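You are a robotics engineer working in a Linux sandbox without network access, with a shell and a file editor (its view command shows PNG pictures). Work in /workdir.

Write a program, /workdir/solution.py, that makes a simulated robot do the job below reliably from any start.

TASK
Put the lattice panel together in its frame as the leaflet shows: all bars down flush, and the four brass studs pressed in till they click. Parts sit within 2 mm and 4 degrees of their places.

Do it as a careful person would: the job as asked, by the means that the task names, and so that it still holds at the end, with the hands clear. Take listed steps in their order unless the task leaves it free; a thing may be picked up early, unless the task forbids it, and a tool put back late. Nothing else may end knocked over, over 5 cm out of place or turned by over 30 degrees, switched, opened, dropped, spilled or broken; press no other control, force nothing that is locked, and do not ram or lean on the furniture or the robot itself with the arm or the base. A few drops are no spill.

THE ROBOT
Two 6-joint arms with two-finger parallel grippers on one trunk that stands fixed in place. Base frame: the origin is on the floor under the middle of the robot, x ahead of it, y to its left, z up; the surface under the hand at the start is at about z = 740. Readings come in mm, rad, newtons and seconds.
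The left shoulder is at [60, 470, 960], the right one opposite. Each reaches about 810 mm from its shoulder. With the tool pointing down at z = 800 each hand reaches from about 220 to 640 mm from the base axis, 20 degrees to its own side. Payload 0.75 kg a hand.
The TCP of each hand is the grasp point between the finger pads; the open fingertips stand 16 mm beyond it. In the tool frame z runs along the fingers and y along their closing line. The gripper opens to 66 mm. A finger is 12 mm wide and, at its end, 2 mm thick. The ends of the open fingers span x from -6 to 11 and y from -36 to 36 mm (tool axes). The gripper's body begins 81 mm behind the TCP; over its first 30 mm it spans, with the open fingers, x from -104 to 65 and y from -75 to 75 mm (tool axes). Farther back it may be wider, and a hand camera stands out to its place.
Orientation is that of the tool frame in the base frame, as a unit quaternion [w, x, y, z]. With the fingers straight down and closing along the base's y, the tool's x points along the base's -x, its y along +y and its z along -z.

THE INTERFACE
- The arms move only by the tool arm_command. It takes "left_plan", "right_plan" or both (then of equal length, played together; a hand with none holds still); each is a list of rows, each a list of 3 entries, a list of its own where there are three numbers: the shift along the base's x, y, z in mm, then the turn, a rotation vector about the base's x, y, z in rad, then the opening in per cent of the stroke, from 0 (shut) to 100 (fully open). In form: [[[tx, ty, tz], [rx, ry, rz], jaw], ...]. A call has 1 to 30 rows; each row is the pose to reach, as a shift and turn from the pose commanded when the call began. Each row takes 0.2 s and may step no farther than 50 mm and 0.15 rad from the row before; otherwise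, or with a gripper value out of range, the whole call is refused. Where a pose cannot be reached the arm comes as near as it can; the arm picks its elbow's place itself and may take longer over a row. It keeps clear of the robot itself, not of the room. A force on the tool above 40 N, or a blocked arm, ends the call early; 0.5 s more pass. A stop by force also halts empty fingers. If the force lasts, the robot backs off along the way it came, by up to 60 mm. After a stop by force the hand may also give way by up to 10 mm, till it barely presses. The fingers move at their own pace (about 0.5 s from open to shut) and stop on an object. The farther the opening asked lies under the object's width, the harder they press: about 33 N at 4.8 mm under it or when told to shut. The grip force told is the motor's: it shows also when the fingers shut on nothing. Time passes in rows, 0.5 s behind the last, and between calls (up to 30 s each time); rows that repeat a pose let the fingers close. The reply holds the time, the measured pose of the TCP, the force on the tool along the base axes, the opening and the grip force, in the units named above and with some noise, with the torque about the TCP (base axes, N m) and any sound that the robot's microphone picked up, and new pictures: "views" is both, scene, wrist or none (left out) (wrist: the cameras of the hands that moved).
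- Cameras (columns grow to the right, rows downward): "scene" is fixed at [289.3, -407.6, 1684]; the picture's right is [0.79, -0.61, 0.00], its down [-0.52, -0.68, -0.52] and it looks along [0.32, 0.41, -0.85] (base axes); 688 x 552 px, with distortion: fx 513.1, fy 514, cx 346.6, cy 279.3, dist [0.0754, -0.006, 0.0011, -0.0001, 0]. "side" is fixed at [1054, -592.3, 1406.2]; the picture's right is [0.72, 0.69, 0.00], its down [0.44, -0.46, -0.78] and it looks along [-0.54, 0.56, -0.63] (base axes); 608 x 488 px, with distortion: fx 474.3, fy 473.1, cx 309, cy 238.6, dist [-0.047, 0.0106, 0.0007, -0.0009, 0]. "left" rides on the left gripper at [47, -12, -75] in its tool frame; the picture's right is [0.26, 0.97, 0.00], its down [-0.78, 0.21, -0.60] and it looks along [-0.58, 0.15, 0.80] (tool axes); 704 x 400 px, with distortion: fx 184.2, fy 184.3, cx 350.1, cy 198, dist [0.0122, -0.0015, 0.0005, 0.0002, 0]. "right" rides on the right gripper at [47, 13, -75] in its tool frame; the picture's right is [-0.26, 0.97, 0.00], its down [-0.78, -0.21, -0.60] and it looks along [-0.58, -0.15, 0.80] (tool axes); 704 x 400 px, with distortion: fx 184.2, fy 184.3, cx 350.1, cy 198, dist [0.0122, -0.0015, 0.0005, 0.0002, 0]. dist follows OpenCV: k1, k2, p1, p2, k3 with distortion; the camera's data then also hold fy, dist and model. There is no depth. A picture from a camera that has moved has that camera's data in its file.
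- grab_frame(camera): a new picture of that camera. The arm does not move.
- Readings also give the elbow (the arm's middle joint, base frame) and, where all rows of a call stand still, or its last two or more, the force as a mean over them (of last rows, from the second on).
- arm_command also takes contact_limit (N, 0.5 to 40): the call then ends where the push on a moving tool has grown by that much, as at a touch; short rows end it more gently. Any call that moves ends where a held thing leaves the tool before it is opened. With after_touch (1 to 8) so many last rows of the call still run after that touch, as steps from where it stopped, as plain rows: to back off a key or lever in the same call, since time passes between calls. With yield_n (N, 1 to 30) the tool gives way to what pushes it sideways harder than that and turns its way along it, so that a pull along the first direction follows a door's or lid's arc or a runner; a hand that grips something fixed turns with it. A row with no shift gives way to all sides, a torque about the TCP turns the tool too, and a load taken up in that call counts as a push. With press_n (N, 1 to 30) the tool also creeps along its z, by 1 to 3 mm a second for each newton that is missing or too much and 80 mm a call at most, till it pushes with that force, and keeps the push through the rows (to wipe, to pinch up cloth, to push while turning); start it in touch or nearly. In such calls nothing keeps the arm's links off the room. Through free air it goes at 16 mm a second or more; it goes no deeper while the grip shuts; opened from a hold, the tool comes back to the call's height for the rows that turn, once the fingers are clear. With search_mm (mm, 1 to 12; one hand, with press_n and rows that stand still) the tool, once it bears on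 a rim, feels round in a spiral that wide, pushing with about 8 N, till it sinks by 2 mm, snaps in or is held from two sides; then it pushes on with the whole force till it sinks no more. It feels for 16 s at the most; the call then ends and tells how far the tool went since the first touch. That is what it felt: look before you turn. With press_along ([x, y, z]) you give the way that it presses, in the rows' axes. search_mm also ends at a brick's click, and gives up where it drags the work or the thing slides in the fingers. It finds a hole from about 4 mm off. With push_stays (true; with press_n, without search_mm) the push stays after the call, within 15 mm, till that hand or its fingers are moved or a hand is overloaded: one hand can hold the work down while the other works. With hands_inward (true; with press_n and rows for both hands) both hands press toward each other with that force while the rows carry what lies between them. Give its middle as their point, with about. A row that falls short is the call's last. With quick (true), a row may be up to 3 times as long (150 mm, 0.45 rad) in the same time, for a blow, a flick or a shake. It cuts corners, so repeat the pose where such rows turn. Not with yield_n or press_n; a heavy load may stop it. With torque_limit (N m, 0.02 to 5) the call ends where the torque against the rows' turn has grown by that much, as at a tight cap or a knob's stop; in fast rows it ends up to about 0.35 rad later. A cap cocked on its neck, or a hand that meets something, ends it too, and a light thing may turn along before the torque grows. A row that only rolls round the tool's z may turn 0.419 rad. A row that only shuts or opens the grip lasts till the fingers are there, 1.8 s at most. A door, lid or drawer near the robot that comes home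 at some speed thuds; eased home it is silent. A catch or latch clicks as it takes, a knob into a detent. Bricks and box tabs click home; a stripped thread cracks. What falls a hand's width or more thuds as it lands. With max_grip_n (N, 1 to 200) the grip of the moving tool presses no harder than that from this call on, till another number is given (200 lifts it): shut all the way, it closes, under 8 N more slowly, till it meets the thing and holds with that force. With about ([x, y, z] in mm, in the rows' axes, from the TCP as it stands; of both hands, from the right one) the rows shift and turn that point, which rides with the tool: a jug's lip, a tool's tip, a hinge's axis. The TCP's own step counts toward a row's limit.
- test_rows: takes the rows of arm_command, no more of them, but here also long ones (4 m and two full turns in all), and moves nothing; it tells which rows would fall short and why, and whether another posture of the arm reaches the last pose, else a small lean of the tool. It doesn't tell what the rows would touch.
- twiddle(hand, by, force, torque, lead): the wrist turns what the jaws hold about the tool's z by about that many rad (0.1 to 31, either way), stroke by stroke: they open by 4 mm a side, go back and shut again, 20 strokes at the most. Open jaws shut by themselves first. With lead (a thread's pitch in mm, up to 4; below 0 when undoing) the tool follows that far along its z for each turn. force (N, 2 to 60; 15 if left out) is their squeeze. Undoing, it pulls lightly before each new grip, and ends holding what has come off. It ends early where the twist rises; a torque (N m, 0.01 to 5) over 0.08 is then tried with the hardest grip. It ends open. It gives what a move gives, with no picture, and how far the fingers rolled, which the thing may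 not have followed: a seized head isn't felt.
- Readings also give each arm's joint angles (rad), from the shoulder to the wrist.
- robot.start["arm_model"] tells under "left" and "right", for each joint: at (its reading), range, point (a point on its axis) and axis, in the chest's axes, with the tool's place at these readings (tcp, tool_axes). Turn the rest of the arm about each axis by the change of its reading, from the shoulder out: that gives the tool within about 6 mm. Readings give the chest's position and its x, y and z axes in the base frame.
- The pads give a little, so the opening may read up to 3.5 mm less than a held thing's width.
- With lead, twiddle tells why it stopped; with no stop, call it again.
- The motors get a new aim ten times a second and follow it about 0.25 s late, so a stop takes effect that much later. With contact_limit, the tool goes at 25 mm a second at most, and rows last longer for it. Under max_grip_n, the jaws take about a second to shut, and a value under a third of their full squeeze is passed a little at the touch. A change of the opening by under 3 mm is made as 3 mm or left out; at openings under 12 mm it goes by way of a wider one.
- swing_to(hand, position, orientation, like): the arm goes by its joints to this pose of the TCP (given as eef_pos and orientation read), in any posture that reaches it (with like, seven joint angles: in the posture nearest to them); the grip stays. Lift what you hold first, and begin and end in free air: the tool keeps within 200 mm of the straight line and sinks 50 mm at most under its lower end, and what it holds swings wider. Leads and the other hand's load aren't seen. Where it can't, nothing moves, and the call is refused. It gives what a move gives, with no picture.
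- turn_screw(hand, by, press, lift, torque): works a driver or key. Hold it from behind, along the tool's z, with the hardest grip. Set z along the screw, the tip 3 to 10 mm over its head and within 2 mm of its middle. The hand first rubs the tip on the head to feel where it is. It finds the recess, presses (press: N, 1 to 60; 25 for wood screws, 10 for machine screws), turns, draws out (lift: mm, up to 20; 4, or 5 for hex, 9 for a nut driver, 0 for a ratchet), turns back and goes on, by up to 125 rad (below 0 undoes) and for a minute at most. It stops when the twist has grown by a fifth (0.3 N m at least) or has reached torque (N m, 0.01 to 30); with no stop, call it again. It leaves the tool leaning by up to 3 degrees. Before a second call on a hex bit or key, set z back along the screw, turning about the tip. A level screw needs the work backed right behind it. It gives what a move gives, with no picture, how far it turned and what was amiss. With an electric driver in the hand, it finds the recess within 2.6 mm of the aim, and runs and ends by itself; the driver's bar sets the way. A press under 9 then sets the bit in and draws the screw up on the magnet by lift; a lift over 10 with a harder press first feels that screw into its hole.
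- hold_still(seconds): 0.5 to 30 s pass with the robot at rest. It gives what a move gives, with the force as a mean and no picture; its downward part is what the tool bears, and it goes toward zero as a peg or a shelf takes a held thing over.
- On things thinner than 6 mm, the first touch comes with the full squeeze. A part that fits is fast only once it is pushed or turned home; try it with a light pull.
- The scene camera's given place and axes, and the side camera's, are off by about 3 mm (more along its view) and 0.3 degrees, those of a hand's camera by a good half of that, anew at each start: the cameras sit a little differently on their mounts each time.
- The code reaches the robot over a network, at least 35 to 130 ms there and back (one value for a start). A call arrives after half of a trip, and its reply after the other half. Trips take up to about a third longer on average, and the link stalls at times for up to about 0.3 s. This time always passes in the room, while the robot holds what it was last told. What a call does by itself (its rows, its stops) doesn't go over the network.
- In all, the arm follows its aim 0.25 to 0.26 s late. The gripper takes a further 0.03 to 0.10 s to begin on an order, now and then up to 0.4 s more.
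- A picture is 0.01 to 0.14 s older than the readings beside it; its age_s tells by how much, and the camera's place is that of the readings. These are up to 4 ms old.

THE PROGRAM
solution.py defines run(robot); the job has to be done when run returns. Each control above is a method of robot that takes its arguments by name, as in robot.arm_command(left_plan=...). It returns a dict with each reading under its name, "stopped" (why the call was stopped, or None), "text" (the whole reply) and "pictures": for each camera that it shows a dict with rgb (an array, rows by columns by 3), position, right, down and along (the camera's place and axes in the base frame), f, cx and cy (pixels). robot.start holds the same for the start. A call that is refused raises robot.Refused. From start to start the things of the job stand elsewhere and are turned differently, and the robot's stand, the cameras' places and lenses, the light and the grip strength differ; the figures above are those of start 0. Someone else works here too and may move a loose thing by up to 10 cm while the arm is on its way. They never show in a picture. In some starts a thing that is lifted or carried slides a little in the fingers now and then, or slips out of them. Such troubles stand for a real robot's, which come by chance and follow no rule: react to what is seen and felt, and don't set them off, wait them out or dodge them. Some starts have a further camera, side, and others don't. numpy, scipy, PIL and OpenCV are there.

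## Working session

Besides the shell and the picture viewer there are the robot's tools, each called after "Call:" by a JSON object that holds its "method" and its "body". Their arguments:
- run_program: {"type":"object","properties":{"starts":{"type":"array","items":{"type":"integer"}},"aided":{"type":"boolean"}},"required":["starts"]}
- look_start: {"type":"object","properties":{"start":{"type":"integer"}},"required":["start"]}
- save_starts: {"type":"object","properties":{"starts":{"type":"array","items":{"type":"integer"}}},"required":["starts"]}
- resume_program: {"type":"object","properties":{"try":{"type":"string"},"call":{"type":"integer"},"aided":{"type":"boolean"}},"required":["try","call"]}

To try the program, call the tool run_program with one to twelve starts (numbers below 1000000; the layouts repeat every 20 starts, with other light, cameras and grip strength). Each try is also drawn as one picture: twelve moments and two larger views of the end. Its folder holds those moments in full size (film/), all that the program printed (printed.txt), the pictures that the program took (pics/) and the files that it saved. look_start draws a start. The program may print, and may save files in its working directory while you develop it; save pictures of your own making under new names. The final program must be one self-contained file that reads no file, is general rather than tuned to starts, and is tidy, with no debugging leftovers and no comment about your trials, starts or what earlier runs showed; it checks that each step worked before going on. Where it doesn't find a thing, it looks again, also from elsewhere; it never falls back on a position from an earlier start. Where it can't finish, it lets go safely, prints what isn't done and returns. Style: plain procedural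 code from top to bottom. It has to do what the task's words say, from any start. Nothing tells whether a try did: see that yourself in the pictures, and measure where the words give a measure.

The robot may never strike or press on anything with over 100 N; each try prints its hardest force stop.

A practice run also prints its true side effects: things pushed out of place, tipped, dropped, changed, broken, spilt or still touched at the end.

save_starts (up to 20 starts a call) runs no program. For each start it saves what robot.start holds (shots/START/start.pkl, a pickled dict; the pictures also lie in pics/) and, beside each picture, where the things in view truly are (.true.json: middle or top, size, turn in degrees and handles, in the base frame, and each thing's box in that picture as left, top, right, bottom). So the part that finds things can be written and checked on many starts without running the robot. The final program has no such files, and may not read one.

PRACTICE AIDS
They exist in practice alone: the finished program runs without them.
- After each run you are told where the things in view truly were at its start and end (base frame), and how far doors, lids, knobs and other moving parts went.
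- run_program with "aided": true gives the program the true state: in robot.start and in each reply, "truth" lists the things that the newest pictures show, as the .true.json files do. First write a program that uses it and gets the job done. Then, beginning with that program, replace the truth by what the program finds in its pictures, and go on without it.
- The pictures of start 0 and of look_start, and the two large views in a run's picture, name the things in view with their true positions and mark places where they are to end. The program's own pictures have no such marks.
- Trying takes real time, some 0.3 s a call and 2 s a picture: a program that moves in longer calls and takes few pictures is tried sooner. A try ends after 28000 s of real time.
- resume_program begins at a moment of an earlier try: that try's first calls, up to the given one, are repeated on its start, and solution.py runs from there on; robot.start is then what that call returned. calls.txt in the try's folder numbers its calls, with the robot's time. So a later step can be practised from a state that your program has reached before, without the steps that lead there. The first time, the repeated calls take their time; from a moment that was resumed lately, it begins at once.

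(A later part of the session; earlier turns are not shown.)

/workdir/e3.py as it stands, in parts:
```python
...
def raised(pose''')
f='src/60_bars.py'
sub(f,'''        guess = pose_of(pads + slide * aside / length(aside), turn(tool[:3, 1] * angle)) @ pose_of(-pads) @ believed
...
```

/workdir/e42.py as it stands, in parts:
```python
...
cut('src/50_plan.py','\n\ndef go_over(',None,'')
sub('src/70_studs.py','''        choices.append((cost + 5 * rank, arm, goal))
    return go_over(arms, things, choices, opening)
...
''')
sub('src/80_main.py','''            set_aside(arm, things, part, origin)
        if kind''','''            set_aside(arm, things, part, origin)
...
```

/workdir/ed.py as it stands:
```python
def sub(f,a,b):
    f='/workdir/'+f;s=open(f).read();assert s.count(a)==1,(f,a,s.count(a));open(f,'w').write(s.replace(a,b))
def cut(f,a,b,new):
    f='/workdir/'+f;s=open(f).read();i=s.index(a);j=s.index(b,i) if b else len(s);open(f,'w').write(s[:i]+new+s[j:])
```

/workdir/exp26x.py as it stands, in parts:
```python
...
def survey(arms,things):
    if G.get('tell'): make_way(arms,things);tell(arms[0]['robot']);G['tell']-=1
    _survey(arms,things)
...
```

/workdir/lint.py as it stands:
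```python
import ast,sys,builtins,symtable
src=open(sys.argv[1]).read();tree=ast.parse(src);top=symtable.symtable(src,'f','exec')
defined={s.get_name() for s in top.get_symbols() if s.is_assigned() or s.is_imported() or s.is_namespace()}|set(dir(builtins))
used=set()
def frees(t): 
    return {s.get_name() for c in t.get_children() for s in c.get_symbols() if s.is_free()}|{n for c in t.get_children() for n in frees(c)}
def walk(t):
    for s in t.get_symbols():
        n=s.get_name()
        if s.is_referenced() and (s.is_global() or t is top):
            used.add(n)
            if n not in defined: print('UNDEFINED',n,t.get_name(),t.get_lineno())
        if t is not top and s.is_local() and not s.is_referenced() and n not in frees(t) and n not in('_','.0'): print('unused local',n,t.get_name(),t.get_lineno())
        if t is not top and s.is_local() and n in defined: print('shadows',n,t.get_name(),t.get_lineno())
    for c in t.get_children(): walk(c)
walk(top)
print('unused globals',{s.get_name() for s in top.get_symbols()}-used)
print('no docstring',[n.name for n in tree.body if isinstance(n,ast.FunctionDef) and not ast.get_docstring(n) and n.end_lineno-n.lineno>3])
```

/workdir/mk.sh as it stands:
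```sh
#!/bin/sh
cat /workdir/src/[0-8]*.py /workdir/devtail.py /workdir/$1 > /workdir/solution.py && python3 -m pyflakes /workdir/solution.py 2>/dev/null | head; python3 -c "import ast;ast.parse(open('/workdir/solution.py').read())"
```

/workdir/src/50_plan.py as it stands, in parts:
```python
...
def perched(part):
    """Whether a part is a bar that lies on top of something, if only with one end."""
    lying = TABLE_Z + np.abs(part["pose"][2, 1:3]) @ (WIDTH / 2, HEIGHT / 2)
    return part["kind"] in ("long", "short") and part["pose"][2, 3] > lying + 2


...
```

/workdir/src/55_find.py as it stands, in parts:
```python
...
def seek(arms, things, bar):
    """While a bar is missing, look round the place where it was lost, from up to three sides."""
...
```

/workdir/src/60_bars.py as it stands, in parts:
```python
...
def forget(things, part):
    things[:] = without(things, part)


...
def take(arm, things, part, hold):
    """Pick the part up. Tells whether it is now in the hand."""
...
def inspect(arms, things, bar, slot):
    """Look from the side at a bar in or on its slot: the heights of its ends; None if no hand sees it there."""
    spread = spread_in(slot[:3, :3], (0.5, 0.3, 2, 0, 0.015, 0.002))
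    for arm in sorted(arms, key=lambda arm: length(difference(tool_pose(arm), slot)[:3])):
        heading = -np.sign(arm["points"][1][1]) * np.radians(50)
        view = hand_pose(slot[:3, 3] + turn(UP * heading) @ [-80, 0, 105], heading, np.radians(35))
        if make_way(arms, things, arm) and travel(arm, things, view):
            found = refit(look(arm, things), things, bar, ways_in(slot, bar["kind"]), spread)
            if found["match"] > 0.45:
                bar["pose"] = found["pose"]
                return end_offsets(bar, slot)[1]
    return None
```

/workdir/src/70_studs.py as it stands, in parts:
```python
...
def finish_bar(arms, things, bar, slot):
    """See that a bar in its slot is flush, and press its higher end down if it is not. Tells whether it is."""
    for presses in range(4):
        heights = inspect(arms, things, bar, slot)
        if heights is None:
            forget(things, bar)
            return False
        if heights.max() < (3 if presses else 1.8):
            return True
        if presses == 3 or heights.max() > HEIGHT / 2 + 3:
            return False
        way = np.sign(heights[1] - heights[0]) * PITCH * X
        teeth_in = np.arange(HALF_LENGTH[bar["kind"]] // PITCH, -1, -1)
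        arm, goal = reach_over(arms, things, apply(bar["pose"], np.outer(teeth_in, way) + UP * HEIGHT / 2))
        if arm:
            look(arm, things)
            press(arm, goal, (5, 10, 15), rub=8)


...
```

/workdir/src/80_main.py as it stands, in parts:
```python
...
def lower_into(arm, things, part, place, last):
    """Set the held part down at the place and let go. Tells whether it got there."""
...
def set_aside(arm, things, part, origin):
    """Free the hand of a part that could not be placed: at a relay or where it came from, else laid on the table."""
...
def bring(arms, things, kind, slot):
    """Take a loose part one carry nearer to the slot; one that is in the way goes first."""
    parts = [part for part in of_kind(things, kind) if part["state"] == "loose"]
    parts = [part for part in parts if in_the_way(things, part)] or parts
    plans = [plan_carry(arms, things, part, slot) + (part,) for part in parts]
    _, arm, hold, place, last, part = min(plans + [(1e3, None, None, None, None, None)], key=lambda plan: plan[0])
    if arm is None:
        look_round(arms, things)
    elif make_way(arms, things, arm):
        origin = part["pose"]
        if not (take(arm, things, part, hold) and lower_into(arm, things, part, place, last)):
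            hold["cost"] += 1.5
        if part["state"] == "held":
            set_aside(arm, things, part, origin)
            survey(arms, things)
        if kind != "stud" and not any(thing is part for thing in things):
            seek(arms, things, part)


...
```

```bash
cd /workdir; grep -n -A14 "DROPPED share 1.00" runs/047_start120/trace.txt | cut -c1-200; grep -A22 "SURVEY call 209" runs/047_start120/trace.txt | cut -c1-220; ls runs/047_start120/look_2[01]*; cat ov.py | head -40
```

```text
154:DROPPED share 1.00 at [582.   16.5 805.1] yaw 179
155-  TRAVEL FAILED
156-  LOWER FAILED call 204 0.0
157-SET ASIDE
158-  FORGET sh(582,17,180 Z806 PITCH 0 ROLL -0 m0.78)
159-  TRUTH short ash bar [572.0, 21.0, 760.0] yaw 0.0 tilt 31 [746.0, 774.0]
160-SURVEY call 209 - 210 missing [0, 0, 0] gone  new sh(584,16,-0)
161-SEEK call 210 sh(582,17,180 Z806 PITCH 0 ROLL -0 m0.78)
162-  SEEK left missing 0
163-  finish call 210 [582.8  17. ]
164-  look 212 l m0.71/1716 shift 0.8 3 | m0.28/110 x 0.9 y [-0.9 -0.9] z [0. 0.] F [ 1.3 -0.2  0. ]
165-  refit m0.39/139 x 0.3 y [-0.1  0.1] z [5.2 8. ]
166-  look 215 r m0.73/1542 shift 0.6 1 | m0.47/125 x 0.4 y [-0.4 -1. ] z [0. 0.] F [-0.2 -0.4 -1.3]
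167-  refit m0.50/113 x 0.3 y [-0. -0.] z [-0.5 -1.1]
168-  heights [-0.5 -1.1]
SURVEY call 209 - 210 missing [0, 0, 0] gone  new sh(584,16,-0)
SEEK call 210 sh(582,17,180 Z806 PITCH 0 ROLL -0 m0.78)
  SEEK left missing 0
  finish call 210 [582.8  17. ]
  look 212 l m0.71/1716 shift 0.8 3 | m0.28/110 x 0.9 y [-0.9 -0.9] z [0. 0.] F [ 1.3 -0.2  0. ]
  refit m0.39/139 x 0.3 y [-0.1  0.1] z [5.2 8. ]
  look 215 r m0.73/1542 shift 0.6 1 | m0.47/125 x 0.4 y [-0.4 -1. ] z [0. 0.] F [-0.2 -0.4 -1.3]
  refit m0.50/113 x 0.3 y [-0. -0.] z [-0.5 -1.1]
  heights [-0.5 -1.1]
  home
  TRUTH short ash bar [572.0, 21.0, 760.0] yaw 0.0 tilt 31 [746.0, 774.0]
  survey 217 - 218 missing [0, 0, 0] gone  new 
TAKE call 218 t 446 short [624.3 408.6 752. ] left k=2 L=15 w=14 head -93 lean 15 roll 0 strain 0.3
  look 220 l m0.75/969 shift 0.8 2 | m0.93/225 x 0.1 y [-0.6 -0.2] z [0. 0.] F [-1.6 -0.6 -0.6]
  align True shift 0 cross 22/28
  settle 0 True [-1.   0.9 -1.1 -1.   0.9 -1.1]
  settle 5 True [ 0.1  1.5 -1.9  0.1  1.5 -1.9]
  took True 13.0
  TO [583.1  59. ] roll 0 head -0 lean 15 roll 0 True strain 0.6
  look 233 l m0.77/1537 shift 0.4 1 held | m0.00/0 x 0.3 y [-0.5 -0.9] z [36.2 36.2] F [ 5.3 -4.2 -0.4]
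  grip turn -0.006 (all -0.003) slide [-0.7 -0.1  0. ] x -0.5 y [-0.8 -0.1] z [37.6 36.2]
  settle 1 True [ 0.1 -0.1  0.6  0.1 -0.5  0.3]
  moved True x -2.2 y [0.5 0.7] z [41.4  6.1]
runs/047_start120/look_212.pkl
runs/047_start120/look_215.pkl
# ov.py run out scale cols crop(x,y,w,h or -) n1 n2 ...   (n with suffix r: raw)
exec(open('/workdir/dev.py').read())
run,out,sc,cols,crop=sys.argv[1:6];sc=float(sc);ims=[]
PIC={9:3,26:5,40:10,33:6}
def load(run,n):
    L=pickle.load(open(f'/workdir/runs/{run}/look_{n:03d}.pkl','rb'))
    calls=[l for l in open(f'/workdir/runs/{run}/calls.txt')]
    f=sorted((x for x in glob.glob(f'/workdir/runs/{run}/pics/*.png') if not x.split('/')[-1].startswith('000')),key=lambda x:int(x.split('/')[-1].split('_')[0]))[L['pic'] if 'pic' in L else PIC[n]][:-4]
    j=json.load(open(f+'.json'));j['rgb']=cv2.imread(f+'.png')[:,:,::-1]
    c=camera_of(j);c['pose']=L['pose'];hide_fingers(c,L['tool'],L['gap']);return c,L,j
if __name__=='__main__':
  for a in sys.argv[6:]:
    n=int(a.rstrip('r'));c,L,j=load(run,n)
    im=cv2.resize(j['rgb'][:,:,::-1],None,fx=sc,fy=sc,interpolation=cv2.INTER_CUBIC) if a[-1]=='r' else overlay(c,L['things'],sc,2.5)
    if crop!='-':
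        x,y,w,h=[int(int(v)*sc) for v in crop.split(',')];im=np.ascontiguousarray(im[y:y+h,x:x+w])
    cv2.putText(im,a,(4,16),0,.55,(0,255,255),1);ims.append(im)
  cols=int(cols)
  while len(ims)%cols:ims.append(ims[0]*0)
  cv2.imwrite(out,np.vstack([np.hstack(ims[i:i+cols]) for i in range(0,len(ims),cols)]))
```

```bash
cd /workdir; python3 ov.py 047_start120 v.png 2.2 2 170,40,380,260 212r 212 215r 215; grep -h -B1 "  heights" runs/04[57]*/trace.txt runs/03[12]*/trace.txt | grep refit | awk '{print substr($2,2,4)}' | sort | uniq -c | awk '{printf "%s:%s ",$2,$1}'
```

```text
0.18:1 0.28:1 0.50:1 0.67:1 0.72:1 0.74:2 0.75:3 0.76:2 0.77:3 0.78:1 0.82:1 0.83:2 0.85:5 0.86:5 0.87:14 0.88:25 0.89:37 0.90:42 0.91:68 0.92:48 0.93:83 0.94:97 0.95:77 0.96:69 0.97:25 0.98:27 0.99:2 
```

View /workdir/v.png

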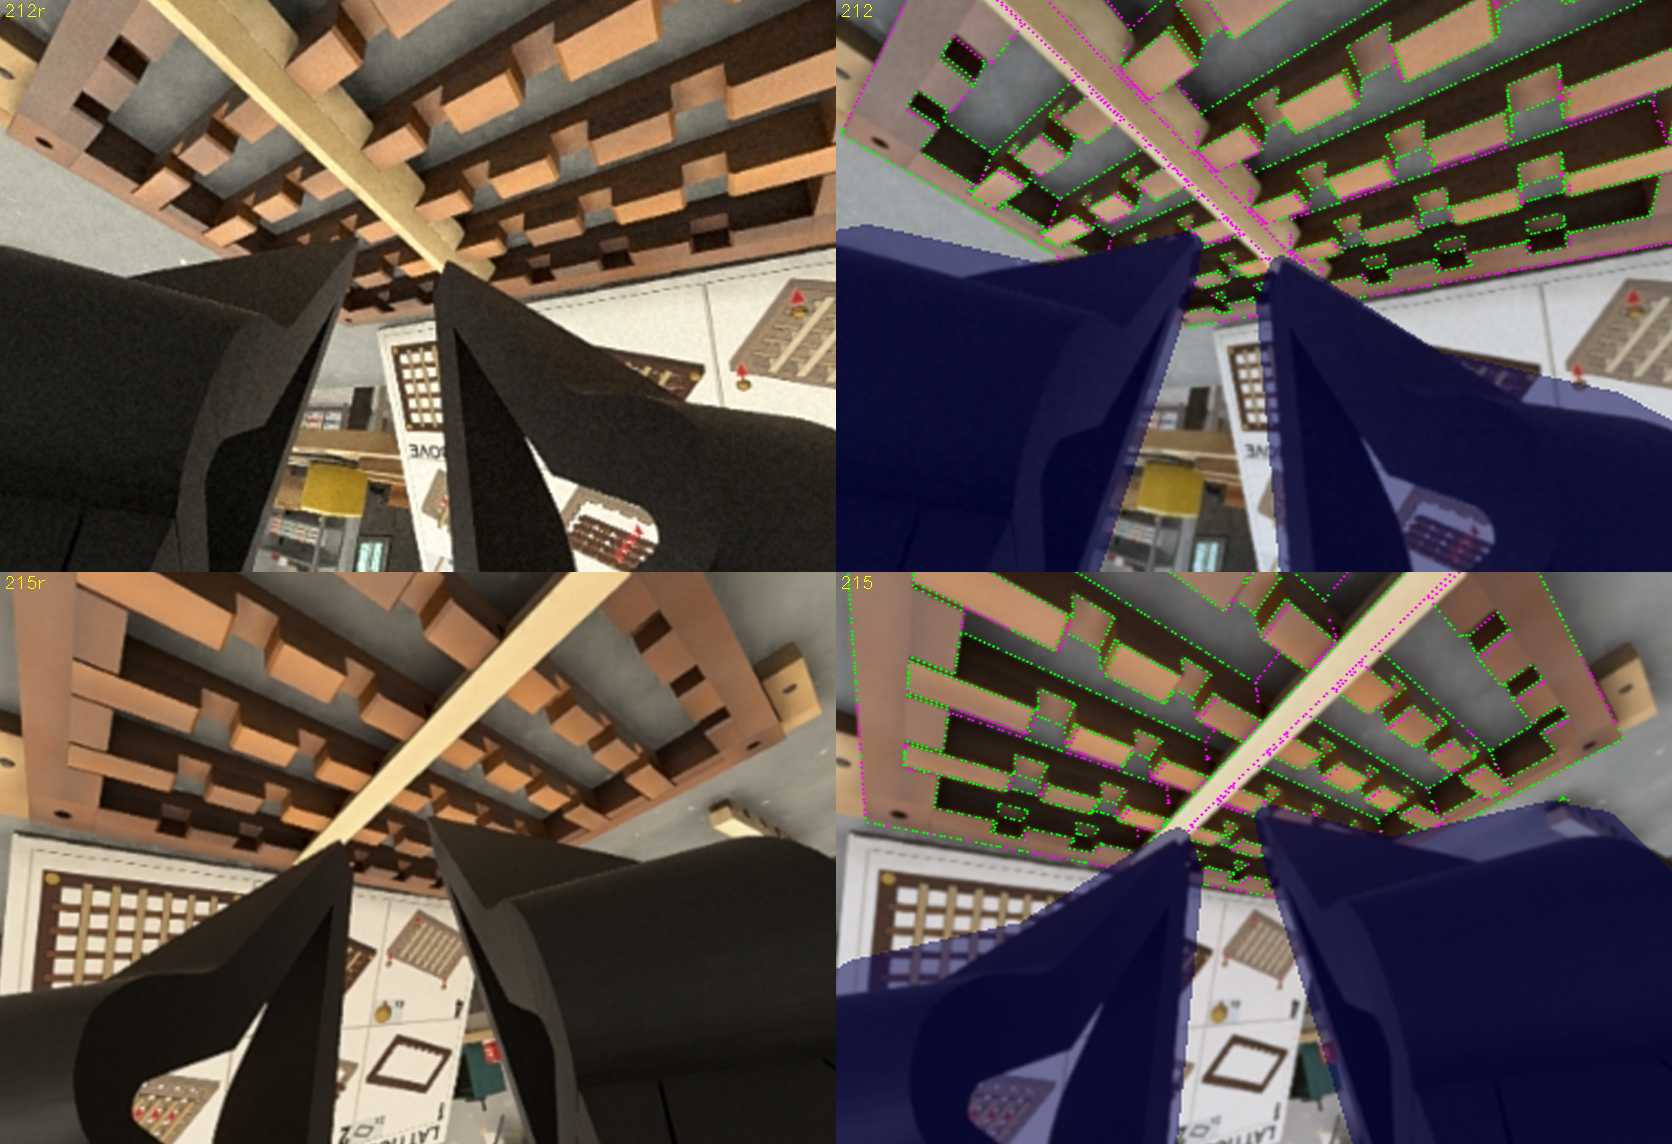

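```bash
cd /workdir; python3 - <<'E'
from ed import *
sub('src/60_bars.py','''            if found["match"] > 0.45:
                bar["pose"] = found["pose"]''','''            if found["match"] > 0.62:
                bar["pose"] = found["pose"]''')
sub('src/70_studs.py','''            forget(things, bar)
            return False''','''            forget(things, bar)
            seek(arms, things, bar)
            return False''')
sub('src/80_main.py','''        origin = part["pose"]
        if not (take(arm, things, part, hold) and lower_into(arm, things, part, place, last)):
            hold["cost"] += 1.5
        if part["state"] == "held":
            set_aside(arm, things, part, origin)
            survey(arms, things)
''','''        origin = part["pose"]
        if not (take(arm, things, part, hold) and lower_into(arm, things, part, place, last)):
            hold["cost"] += 1.5
            if part["state"] == "held":
                set_aside(arm, things, part, origin)
                survey(arms, things)
            elif perched(part):
                forget(things, part)
''')
E
sed -n 55,85p src/80_main.py; grep -A40 "TAKE call 441" runs/047_start120/trace.txt | cut -c1-170
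```

```text
    """Whether a part is a bar that lies on the frame, against it or on others."""
    return perched(part) or part["kind"] != "stud" and clearance(axis_points(part), things[:1]) < HEIGHT


def bring(arms, things, kind, slot):
    """Take a loose part one carry nearer to the slot; one that is in the way goes first."""
    parts = [part for part in of_kind(things, kind) if part["state"] == "loose"]
    parts = [part for part in parts if in_the_way(things, part)] or parts
    plans = [plan_carry(arms, things, part, slot) + (part,) for part in parts]
    _, arm, hold, place, last, part = min(plans + [(1e3, None, None, None, None, None)], key=lambda plan: plan[0])
    if arm is None:
        look_round(arms, things)
    elif make_way(arms, things, arm):
        origin = part["pose"]
        if not (take(arm, things, part, hold) and lower_into(arm, things, part, place, last)):
            hold["cost"] += 1.5
            if part["state"] == "held":
                set_aside(arm, things, part, origin)
                survey(arms, things)
            elif perched(part):
                forget(things, part)
        if kind != "stud" and not any(thing is part for thing in things):
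            seek(arms, things, part)


def finish(arms, things, kind, slot):
    """If a part lies in the slot, see that it is home there. Tells whether it is."""
    for part in of_kind(things, kind):
        offset = inverse(slot) @ part["pose"]
        if length(offset[:2, 3]) < 5 and offset[2, 2] > 0.95 and (kind == "stud" or abs(offset[0, 0]) > 0.99):
            part["state"] = "loose"
TAKE call 441 t 953 short [549.1  45.4 780.1] left k=-1 L=10 w=14 head 27 lean 7 roll -21 strain 0.2
  look 443 l m0.69/1475 shift 0.2 1 | m0.44/193 x 0.0 y [-0.  0.] z [-0.  0.] F [ 1.  -0.7 -0.6]
  refit m0.86/201 x -4.6 y [-4.7  2. ] z [29.6  4.8]
  align True shift 0 cross 2/5
  took False 25.6
  survey 443 - 445 missing [0, 0, 0] gone  new 
TAKE call 445 t 964 short [543.7  48.3 796.9] right k=-2 L=35 w=14 head 26 lean 25 roll -2 strain 0.0
  look 447 r m0.73/1575 shift 0.7 3 | m0.59/112 x -0.6 y [ 1.  -1.6] z [ 0.6 -0.6] F [-4.2 -5.2 -0.8]
  refit m0.67/136 x -10.0 y [ 1.  -1.5] z [0.5 1.5]
  ALIGN True shift -9 cross 11/20
  look 449 r m0.73/1510 shift 0.4 1 | m0.52/132 x -10.7 y [ 1.6 -1.5] z [-1.6  1.8] F [ 1.6  1.8 -0.8]
  align True shift 0 cross 12/21
  settle 2 True [-1.   0.6 -0.5 -1.   0.6 -0.5]
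  settle 1 True [ 0.7  0.2 -0.4  0.7  0.2 -0.4]
  took False 25.1
  survey 458 - 460 missing [0, 0, 0] gone  new 
TAKE call 460 t 990 short [534.1  43.9 798.8] right k=-2 L=30 w=14 head 25 lean 21 roll -2 strain 0.1
  look 462 r m0.70/1347 shift 0.5 2 | m0.58/120 x 0.5 y [-0.  -0.3] z [1.1 0.7] F [-5.9 -8.3 -1.1]
  align True shift 0 cross 12/21
  settle 0 True [-0.7  0.  -2.2 -0.7  0.  -2.2]
  settle 1 True [ 0.3  0.1 -0.4  0.3  0.1 -0.4]
  took False 25.1
  survey 469 - 471 missing [0, 0, 0] gone  new 
TAKE call 471 t 1010 short [534.8  44.  799.6] right k=-2 L=30 w=14 head 25 lean 21 roll -2 strain 0.1
  look 473 r m0.70/1354 shift 0.6 2 | m0.62/118 x -0.4 y [-0.2 -0. ] z [1.3 0.4] F [-5.3 -7.4 -1.4]
  align True shift 0 cross 12/21
  settle 0 True [ 1.2  0.8 -0.4  1.2  0.8 -0.4]
  settle 5 True [-0.3  0.1 -1.  -0.3  0.1 -1. ]
  took False 25.1
  survey 484 - 486 missing [0, 0, 0] gone  new 
TAKE call 486 t 1035 short [534.6  43.8 800.5] right k=-2 L=40 w=14 head 25 lean 31 roll -2 strain 0.1
  look 488 r m0.72/1596 shift 0.9 1 | m0.50/137 x -1.0 y [0.2 0.1] z [-3.5 -1. ] F [-5.3 -8.1 -2. ]
  align True shift 0 cross 10/21
  settle 0 True [ 0.9 -0.5 -0.5  0.9 -0.5 -0.5]
  settle 0 True [ 0.2 -0.7 -0.9  0.2 -0.7 -0.9]
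  took False 25.1
  survey 494 - 496 missing [0, 0, 0] gone  new 
TAKE call 496 t 1054 short [533.3  43.4 798.5] right k=-2 L=30 w=14 head 25 lean 21 roll -2 strain 0.0
  look 498 r m0.71/1354 shift 0.7 1 | m0.54/128 x 1.9 y [0.3 0.7] z [ 0.5 -0.1] F [4.3 6.  0.5]
  align True shift 0 cross 12/24
  settle 0 True [-1.3 -0.8 -2.9 -1.3 -0.8 -2.9]
```

```bash
cd /workdir; cat exp22.py exp26x.py | sed 's/MOST=5/MOST=6/' > exp26.py; ./mk.sh exp26.py
```

```text
(no output)
```

Call:
{"method": "run_program", "body": {"starts": [120,121,125,126,127,128,129,130], "aided": true}}

```text
start 120: the program ran to its end; ended at 1373 s after 616 calls; force stops 0; side effects: none; picture: runs/048_start120/film.png
truly, at the start (base frame, mm): long teak bar middle [702.0, -189.0, 752.0], turned 3.0 degrees; long teak bar middle [606.0, -230.0, 752.0], turned -1.0 degrees; long teak bar middle [622.0, -280.0, 752.0], turned -2.0 degrees; long teak bar middle [629.0, -328.0, 752.0], turned -4.0 degrees; short ash bar middle [369.0, 285.0, 752.0], turned -75.0 degrees; short ash bar middle [491.0, 403.0, 752.0], turned -85.0 degrees; short ash bar middle [563.0, 361.0, 752.0], turned -95.0 degrees; short ash bar middle [612.0, 410.0, 752.0], turned -93.0 degrees; short ash bar middle [656.0, 396.0, 752.0], turned -91.0 degrees; short ash bar middle [692.0, 386.0, 752.0], turned -90.0 degrees; brass stud middle [509.0, -380.0, 758.0], turned -90.0 degrees; brass stud middle [561.0, -380.0, 758.0], turned -90.0 degrees; brass stud middle [613.0, -380.0, 758.0], turned -90.0 degrees; brass stud middle [665.0, -380.0, 758.0], turned -90.0 degrees; lattice frame middle [572.0, 40.0, 752.0], turned -90.0 degrees
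truly, at the end (base frame, mm): long teak bar middle [592.0, 40.0, 752.0], turned 90.0 degrees; long teak bar middle [550.0, 40.0, 752.0], turned 90.0 degrees; long teak bar middle [508.0, 40.0, 752.0], turned 90.0 degrees; long teak bar middle [634.0, 40.0, 752.0], turned 90.0 degrees; short ash bar middle [571.0, -65.0, 752.0], turned -180.0 degrees; short ash bar middle [571.0, 19.0, 752.0], turned 180.0 degrees; short ash bar middle [571.0, 61.0, 752.0], turned 180.0 degrees; short ash bar middle [571.0, 103.0, 752.0], turned 0.0 degrees; short ash bar middle [571.0, 145.0, 752.0], turned 0.0 degrees; short ash bar middle [571.0, -23.0, 752.0], turned -180.0 degrees; brass stud middle [509.0, -380.0, 758.0], turned -90.0 degrees; brass stud middle [561.0, -380.0, 758.0], turned -90.0 degrees; brass stud middle [613.0, -380.0, 758.0], turned -90.0 degrees; brass stud middle [665.0, -380.0, 758.0], turned -90.0 degrees
Done: all bars are flush and the four studs have clicked.

start 121: the program ran to its end; ended at 884 s after 449 calls; force stops 0; side effects: none; picture: runs/048_start121/film.png
truly, at the start (base frame, mm): long teak bar middle [537.0, -182.0, 752.0], turned -2.0 degrees; long teak bar middle [616.0, -230.0, 752.0], turned -4.0 degrees; long teak bar middle [568.0, -280.0, 752.0], turned -3.0 degrees; long teak bar middle [611.0, -327.0, 752.0], turned 3.0 degrees; short ash bar middle [385.0, 338.0, 752.0], turned -121.0 degrees; short ash bar middle [513.0, 415.0, 752.0], turned -84.0 degrees; short ash bar middle [573.0, 403.0, 752.0], turned -89.0 degrees; short ash bar middle [610.0, 363.0, 752.0], turned -91.0 degrees; short ash bar middle [647.0, 366.0, 752.0], turned -88.0 degrees; short ash bar middle [710.0,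 386.0, 752.0], turned -103.0 degrees; brass stud middle [509.0, -380.0, 758.0], turned -90.0 degrees; brass stud middle [561.0, -380.0, 758.0], turned -90.0 degrees; brass stud middle [613.0, -380.0, 758.0], turned -90.0 degrees; brass stud middle [665.0, -380.0, 758.0], turned -90.0 degrees; lattice frame middle [572.0, 40.0, 752.0], turned -90.0 degrees
truly, at the end (base frame, mm): long teak bar middle [550.0, 40.0, 752.0], turned 90.0 degrees; long teak bar middle [508.0, 40.0, 752.0], turned 90.0 degrees; long teak bar middle [634.0, 39.0, 752.0], turned 90.0 degrees; long teak bar middle [592.0, 40.0, 752.0], turned 90.0 degrees; short ash bar middle [571.0, 102.0, 752.0], turned 180.0 degrees; short ash bar middle [571.0, 60.0, 752.0], turned 0.0 degrees; short ash bar middle [571.0, 19.0, 752.0], turned 0.0 degrees; short ash bar middle [571.0, 145.0, 752.0], turned 0.0 degrees; short ash bar middle [571.0, -23.0, 752.0], turned 180.0 degrees; short ash bar middle [571.0, -65.0, 752.0], turned 0.0 degrees; brass stud middle [509.0, -380.0, 758.0], turned -90.0 degrees; brass stud middle [561.0, -380.0, 758.0], turned -90.0 degrees; brass stud middle [613.0, -380.0, 758.0], turned -90.0 degrees; brass stud middle [665.0, -380.0, 758.0], turned -90.0 degrees
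Done: all bars are flush and the four studs have clicked.

start 125: the program ran to its end; ended at 1203 s after 547 calls; force stops 0; side effects: none; picture: runs/048_start125/film.png
truly, at the start (base frame, mm): long teak bar middle [577.0, -180.0, 752.0], turned 1.0 degrees; long teak bar middle [590.0, -223.0, 752.0], turned -1.0 degrees; long teak bar middle [477.0, -272.0, 752.0], turned -4.0 degrees; long teak bar middle [648.0, -321.0, 752.0], turned 2.0 degrees; short ash bar middle [363.0, 343.0, 752.0], turned -65.0 degrees; short ash bar middle [488.0, 355.0, 752.0], turned -97.0 degrees; short ash bar middle [546.0, 381.0, 752.0], turned -96.0 degrees; short ash bar middle [623.0, 415.0, 752.0], turned -89.0 degrees; short ash bar middle [656.0, 364.0, 752.0], turned -91.0 degrees; short ash bar middle [709.0, 424.0, 752.0], turned -89.0 degrees; brass stud middle [509.0, -380.0, 758.0], turned -90.0 degrees; brass stud middle [561.0, -380.0, 758.0], turned -90.0 degrees; brass stud middle [613.0, -380.0, 758.0], turned -90.0 degrees; brass stud middle [665.0, -380.0, 758.0], turned -90.0 degrees; lattice frame middle [572.0, 40.0, 752.0], turned -90.0 degrees
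truly, at the end (base frame, mm): long teak bar middle [508.0, 40.0, 752.0], turned 90.0 degrees; long teak bar middle [634.0, 40.0, 752.0], turned 90.0 degrees; long teak bar middle [550.0, 40.0, 752.0], turned -90.0 degrees; long teak bar middle [592.0, 40.0, 752.0], turned 90.0 degrees; short ash bar middle [571.0, 145.0, 752.0], turned 0.0 degrees; short ash bar middle [571.0, 61.0, 752.0], turned 180.0 degrees; short ash bar middle [571.0, 19.0, 752.0], turned 0.0 degrees; short ash bar middle [571.0, 103.0, 752.0], turned 180.0 degrees; short ash bar middle [571.0, -23.0, 752.0], turned 180.0 degrees; short ash bar middle [571.0, -65.0, 752.0], turned 0.0 degrees; brass stud middle [509.0, -380.0, 758.0], turned -90.0 degrees; brass stud middle [561.0, -380.0, 758.0], turned -90.0 degrees; brass stud middle [613.0, -380.0, 758.0], turned -90.0 degrees; brass stud middle [665.0, -380.0, 758.0], turned -90.0 degrees
Done: all bars are flush and the four studs have clicked.

start 126: the program ran to its end; ended at 1281 s after 566 calls; force stops 0; side effects: none; picture: runs/048_start126/film.png
truly, at the start (base frame, mm): long teak bar middle [674.0, -183.0, 752.0], turned -5.0 degrees; long teak bar middle [632.0, -231.0, 752.0], turned 1.0 degrees; long teak bar middle [598.0, -269.0, 752.0], turned 0.0 degrees; long teak bar middle [568.0, -308.0, 752.0], turned -1.0 degrees; short ash bar middle [370.0, 310.0, 752.0], turned -112.0 degrees; short ash bar middle [477.0, 351.0, 752.0], turned -84.0 degrees; short ash bar middle [539.0, 332.0, 752.0], turned -96.0 degrees; short ash bar middle [589.0, 398.0, 752.0], turned -87.0 degrees; short ash bar middle [645.0, 354.0, 752.0], turned -89.0 degrees; short ash bar middle [686.0, 354.0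, 752.0], turned -85.0 degrees; brass stud middle [509.0, -380.0, 758.0], turned -90.0 degrees; brass stud middle [561.0, -380.0, 758.0], turned -90.0 degrees; brass stud middle [613.0, -380.0, 758.0], turned -90.0 degrees; brass stud middle [665.0, -380.0, 758.0], turned -90.0 degrees; tool tray middle [395.0, -700.0, 757.0], turned -90.0 degrees; pocket level middle [467.0, -700.0, 760.0], turned -87.0 degrees
truly, at the end (base frame, mm): long teak bar middle [550.0, 39.0, 752.0], turned 90.0 degrees; long teak bar middle [508.0, 39.0, 752.0], turned 90.0 degrees; long teak bar middle [592.0, 39.0, 752.0], turned 90.0 degrees; long teak bar middle [634.0, 39.0, 752.0], turned 90.0 degrees; short ash bar middle [571.0, 144.0, 752.0], turned -180.0 degrees; short ash bar middle [571.0, 60.0, 752.0], turned 0.0 degrees; short ash bar middle [571.0, 18.0, 752.0], turned 0.0 degrees; short ash bar middle [571.0, 102.0, 752.0], turned -180.0 degrees; short ash bar middle [571.0, -24.0, 752.0], turned 0.0 degrees; short ash bar middle [571.0, -66.0, 752.0], turned -180.0 degrees; brass stud middle [509.0, -380.0, 758.0], turned -90.0 degrees; brass stud middle [561.0, -380.0, 758.0], turned -90.0 degrees; brass stud middle [613.0, -380.0, 758.0], turned -90.0 degrees; brass stud middle [665.0, -380.0, 758.0], turned -90.0 degrees
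Done: all bars are flush and the four studs have clicked.

start 127: the program ran to its end; ended at 1402 s after 588 calls; force stops 0; side effects: none; picture: runs/048_start127/film.png
truly, at the start (base frame, mm): long teak bar middle [638.0, -182.0, 752.0], turned 0.0 degrees; long teak bar middle [605.0, -237.0, 752.0], turned 2.0 degrees; long teak bar middle [625.0, -278.0, 752.0], turned 3.0 degrees; long teak bar middle [603.0, -325.0, 752.0], turned -3.0 degrees; short ash bar middle [368.0, 316.0, 752.0], turned -91.0 degrees; short ash bar middle [483.0, 405.0, 752.0], turned -81.0 degrees; short ash bar middle [576.0, 371.0, 752.0], turned -91.0 degrees; short ash bar middle [615.0, 356.0, 752.0], turned -86.0 degrees; short ash bar middle [659.0, 387.0, 752.0], turned -90.0 degrees; short ash bar middle [701.0, 405.0, 752.0], turned -92.0 degrees; brass stud middle [509.0, -380.0, 758.0], turned -90.0 degrees; brass stud middle [561.0, -380.0, 758.0], turned -90.0 degrees; brass stud middle [613.0, -380.0, 758.0], turned -90.0 degrees; brass stud middle [665.0, -380.0, 758.0], turned -90.0 degrees; lattice frame middle [572.0, 40.0, 752.0], turned -90.0 degrees
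truly, at the end (base frame, mm): long teak bar middle [634.0, 40.0, 752.0], turned 90.0 degrees; long teak bar middle [550.0, 40.0, 752.0], turned 90.0 degrees; long teak bar middle [592.0, 40.0, 752.0], turned 90.0 degrees; long teak bar middle [508.0, 40.0, 752.0], turned 90.0 degrees; short ash bar middle [571.0, 145.0, 752.0], turned 180.0 degrees; short ash bar middle [571.0, 19.0, 752.0], turned 0.0 degrees; short ash bar middle [571.0, 61.0, 752.0], turned 180.0 degrees; short ash bar middle [571.0, 103.0, 752.0], turned 0.0 degrees; short ash bar middle [571.0, -23.0, 752.0], turned -180.0 degrees; short ash bar middle [571.0, -64.0, 752.0], turned -180.0 degrees; brass stud middle [509.0, -380.0, 758.0], turned -90.0 degrees; brass stud middle [561.0, -380.0, 758.0], turned -90.0 degrees; brass stud middle [613.0, -380.0, 758.0], turned -90.0 degrees; brass stud middle [665.0, -380.0, 758.0], turned -90.0 degrees
Done: all bars are flush and the four studs have clicked.

start 128: the program ran to its end; ended at 1202 s after 547 calls; force stops 0; side effects: none; picture: runs/048_start128/film.png
truly, at the start (base frame, mm): long teak bar middle [597.0, -187.0, 752.0], turned -1.0 degrees; long teak bar middle [590.0, -231.0, 752.0], turned 0.0 degrees; long teak bar middle [587.0, -278.0, 752.0], turned 2.0 degrees; long teak bar middle [564.0, -332.0, 752.0], turned -1.0 degrees; short ash bar middle [388.0, 359.0, 752.0], turned -105.0 degrees; short ash bar middle [482.0, 397.0, 752.0], turned -82.0 degrees; short ash bar middle [551.0, 391.0, 752.0], turned -78.0 degrees; short ash bar middle [620.0, 382.0, 752.0], turned -92.0 degrees; short ash bar middle [665.0, 367.0, 752.0], turned -90.0 degrees; short ash bar middle [703.0,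 367.0, 752.0], turned -92.0 degrees; brass stud middle [509.0, -380.0, 758.0], turned -90.0 degrees; brass stud middle [561.0, -380.0, 758.0], turned -90.0 degrees; brass stud middle [613.0, -380.0, 758.0], turned -90.0 degrees; brass stud middle [665.0, -380.0, 758.0], turned -90.0 degrees; lattice frame middle [572.0, 40.0, 752.0], turned -90.0 degrees
truly, at the end (base frame, mm): long teak bar middle [508.0, 40.0, 752.0], turned 90.0 degrees; long teak bar middle [550.0, 40.0, 752.0], turned 90.0 degrees; long teak bar middle [592.0, 40.0, 752.0], turned 90.0 degrees; long teak bar middle [634.0, 40.0, 752.0], turned -90.0 degrees; short ash bar middle [571.0, 144.0, 752.0], turned 180.0 degrees; short ash bar middle [571.0, 102.0, 752.0], turned 0.0 degrees; short ash bar middle [571.0, 18.0, 752.0], turned 0.0 degrees; short ash bar middle [571.0, 60.0, 752.0], turned 0.0 degrees; short ash bar middle [571.0, -65.0, 752.0], turned 180.0 degrees; short ash bar middle [571.0, -24.0, 752.0], turned 180.0 degrees; brass stud middle [509.0, -380.0, 758.0], turned -90.0 degrees; brass stud middle [561.0, -380.0, 758.0], turned -90.0 degrees; brass stud middle [613.0, -380.0, 758.0], turned -90.0 degrees; brass stud middle [665.0, -380.0, 758.0], turned -90.0 degrees
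Done: all bars are flush and the four studs have clicked.

start 129: the program ran to its end; ended at 1278 s after 589 calls; force stops 0; side effects: none; picture: runs/048_start129/film.png
truly, at the start (base frame, mm): long teak bar middle [619.0, -172.0, 752.0], turned 2.0 degrees; long teak bar middle [611.0, -232.0, 752.0], turned 2.0 degrees; long teak bar middle [575.0, -276.0, 752.0], turned 1.0 degrees; long teak bar middle [617.0, -322.0, 752.0], turned -4.0 degrees; short ash bar middle [354.0, 349.0, 752.0], turned -73.0 degrees; short ash bar middle [474.0, 406.0, 752.0], turned -105.0 degrees; short ash bar middle [557.0, 334.0, 752.0], turned -97.0 degrees; short ash bar middle [613.0, 360.0, 752.0], turned -90.0 degrees; short ash bar middle [647.0, 371.0, 752.0], turned -91.0 degrees; short ash bar middle [696.0, 430.0, 752.0], turned -89.0 degrees; brass stud middle [509.0, -380.0, 758.0], turned -90.0 degrees; brass stud middle [561.0, -380.0, 758.0], turned -90.0 degrees; brass stud middle [613.0, -380.0, 758.0], turned -90.0 degrees; brass stud middle [665.0, -380.0, 758.0], turned -90.0 degrees; tool tray middle [395.0, -700.0, 757.0], turned -90.0 degrees; pocket level middle [467.0, -700.0, 760.0], turned -87.0 degrees
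truly, at the end (base frame, mm): long teak bar middle [508.0, 40.0, 752.0], turned 90.0 degrees; long teak bar middle [634.0, 40.0, 752.0], turned 90.0 degrees; long teak bar middle [592.0, 40.0, 752.0], turned 90.0 degrees; long teak bar middle [550.0, 40.0, 752.0], turned 90.0 degrees; short ash bar middle [571.0, 144.0, 752.0], turned 180.0 degrees; short ash bar middle [571.0, 103.0, 752.0], turned 180.0 degrees; short ash bar middle [571.0, 19.0, 752.0], turned 0.0 degrees; short ash bar middle [571.0, 61.0, 752.0], turned 0.0 degrees; short ash bar middle [571.0, -24.0, 752.0], turned 180.0 degrees; short ash bar middle [571.0, -65.0, 752.0], turned -180.0 degrees; brass stud middle [509.0, -380.0, 758.0], turned -90.0 degrees; brass stud middle [561.0, -380.0, 758.0], turned -90.0 degrees; brass stud middle [613.0, -380.0, 758.0], turned -90.0 degrees; brass stud middle [665.0, -380.0, 758.0], turned -90.0 degrees
Done: all bars are flush and the four studs have clicked.

start 130: the program ran to its end; ended at 1234 s after 586 calls; force stops 0; side effects: none; picture: runs/048_start130/film.png
truly, at the start (base frame, mm): long teak bar middle [578.0, -183.0, 752.0], turned 3.0 degrees; long teak bar middle [596.0, -234.0, 752.0], turned -2.0 degrees; long teak bar middle [592.0, -278.0, 752.0], turned -2.0 degrees; long teak bar middle [482.0, -328.0, 752.0], turned -3.0 degrees; short ash bar middle [380.0, 331.0, 752.0], turned -102.0 degrees; short ash bar middle [482.0, 418.0, 752.0], turned -74.0 degrees; short ash bar middle [567.0, 373.0, 752.0], turned -91.0 degrees; short ash bar middle [608.0, 361.0, 752.0], turned -96.0 degrees; short ash bar middle [667.0, 373.0, 752.0], turned -88.0 degrees; short ash bar middle [740.0,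 397.0, 752.0], turned -96.0 degrees; brass stud middle [509.0, -380.0, 758.0], turned -90.0 degrees; brass stud middle [561.0, -380.0, 758.0], turned -90.0 degrees; brass stud middle [613.0, -380.0, 758.0], turned -90.0 degrees; brass stud middle [665.0, -380.0, 758.0], turned -90.0 degrees; lattice frame middle [572.0, 40.0, 752.0], turned -90.0 degrees
truly, at the end (base frame, mm): long teak bar middle [634.0, 39.0, 752.0], turned 90.0 degrees; long teak bar middle [550.0, 39.0, 752.0], turned -90.0 degrees; long teak bar middle [508.0, 39.0, 752.0], turned 90.0 degrees; long teak bar middle [592.0, 39.0, 752.0], turned 90.0 degrees; short ash bar middle [571.0, -65.0, 752.0], turned 0.0 degrees; short ash bar middle [571.0, 60.0, 752.0], turned 0.0 degrees; short ash bar middle [571.0, 18.0, 752.0], turned 0.0 degrees; short ash bar middle [571.0, 102.0, 752.0], turned 0.0 degrees; short ash bar middle [571.0, 144.0, 752.0], turned 0.0 degrees; short ash bar middle [571.0, -24.0, 752.0], turned 0.0 degrees; brass stud middle [509.0, -380.0, 758.0], turned -90.0 degrees; brass stud middle [561.0, -380.0, 758.0], turned -90.0 degrees; brass stud middle [613.0, -380.0, 758.0], turned -90.0 degrees; brass stud middle [665.0, -380.0, 758.0], turned -90.0 degrees
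Done: all bars are flush and the four studs have clicked.
```

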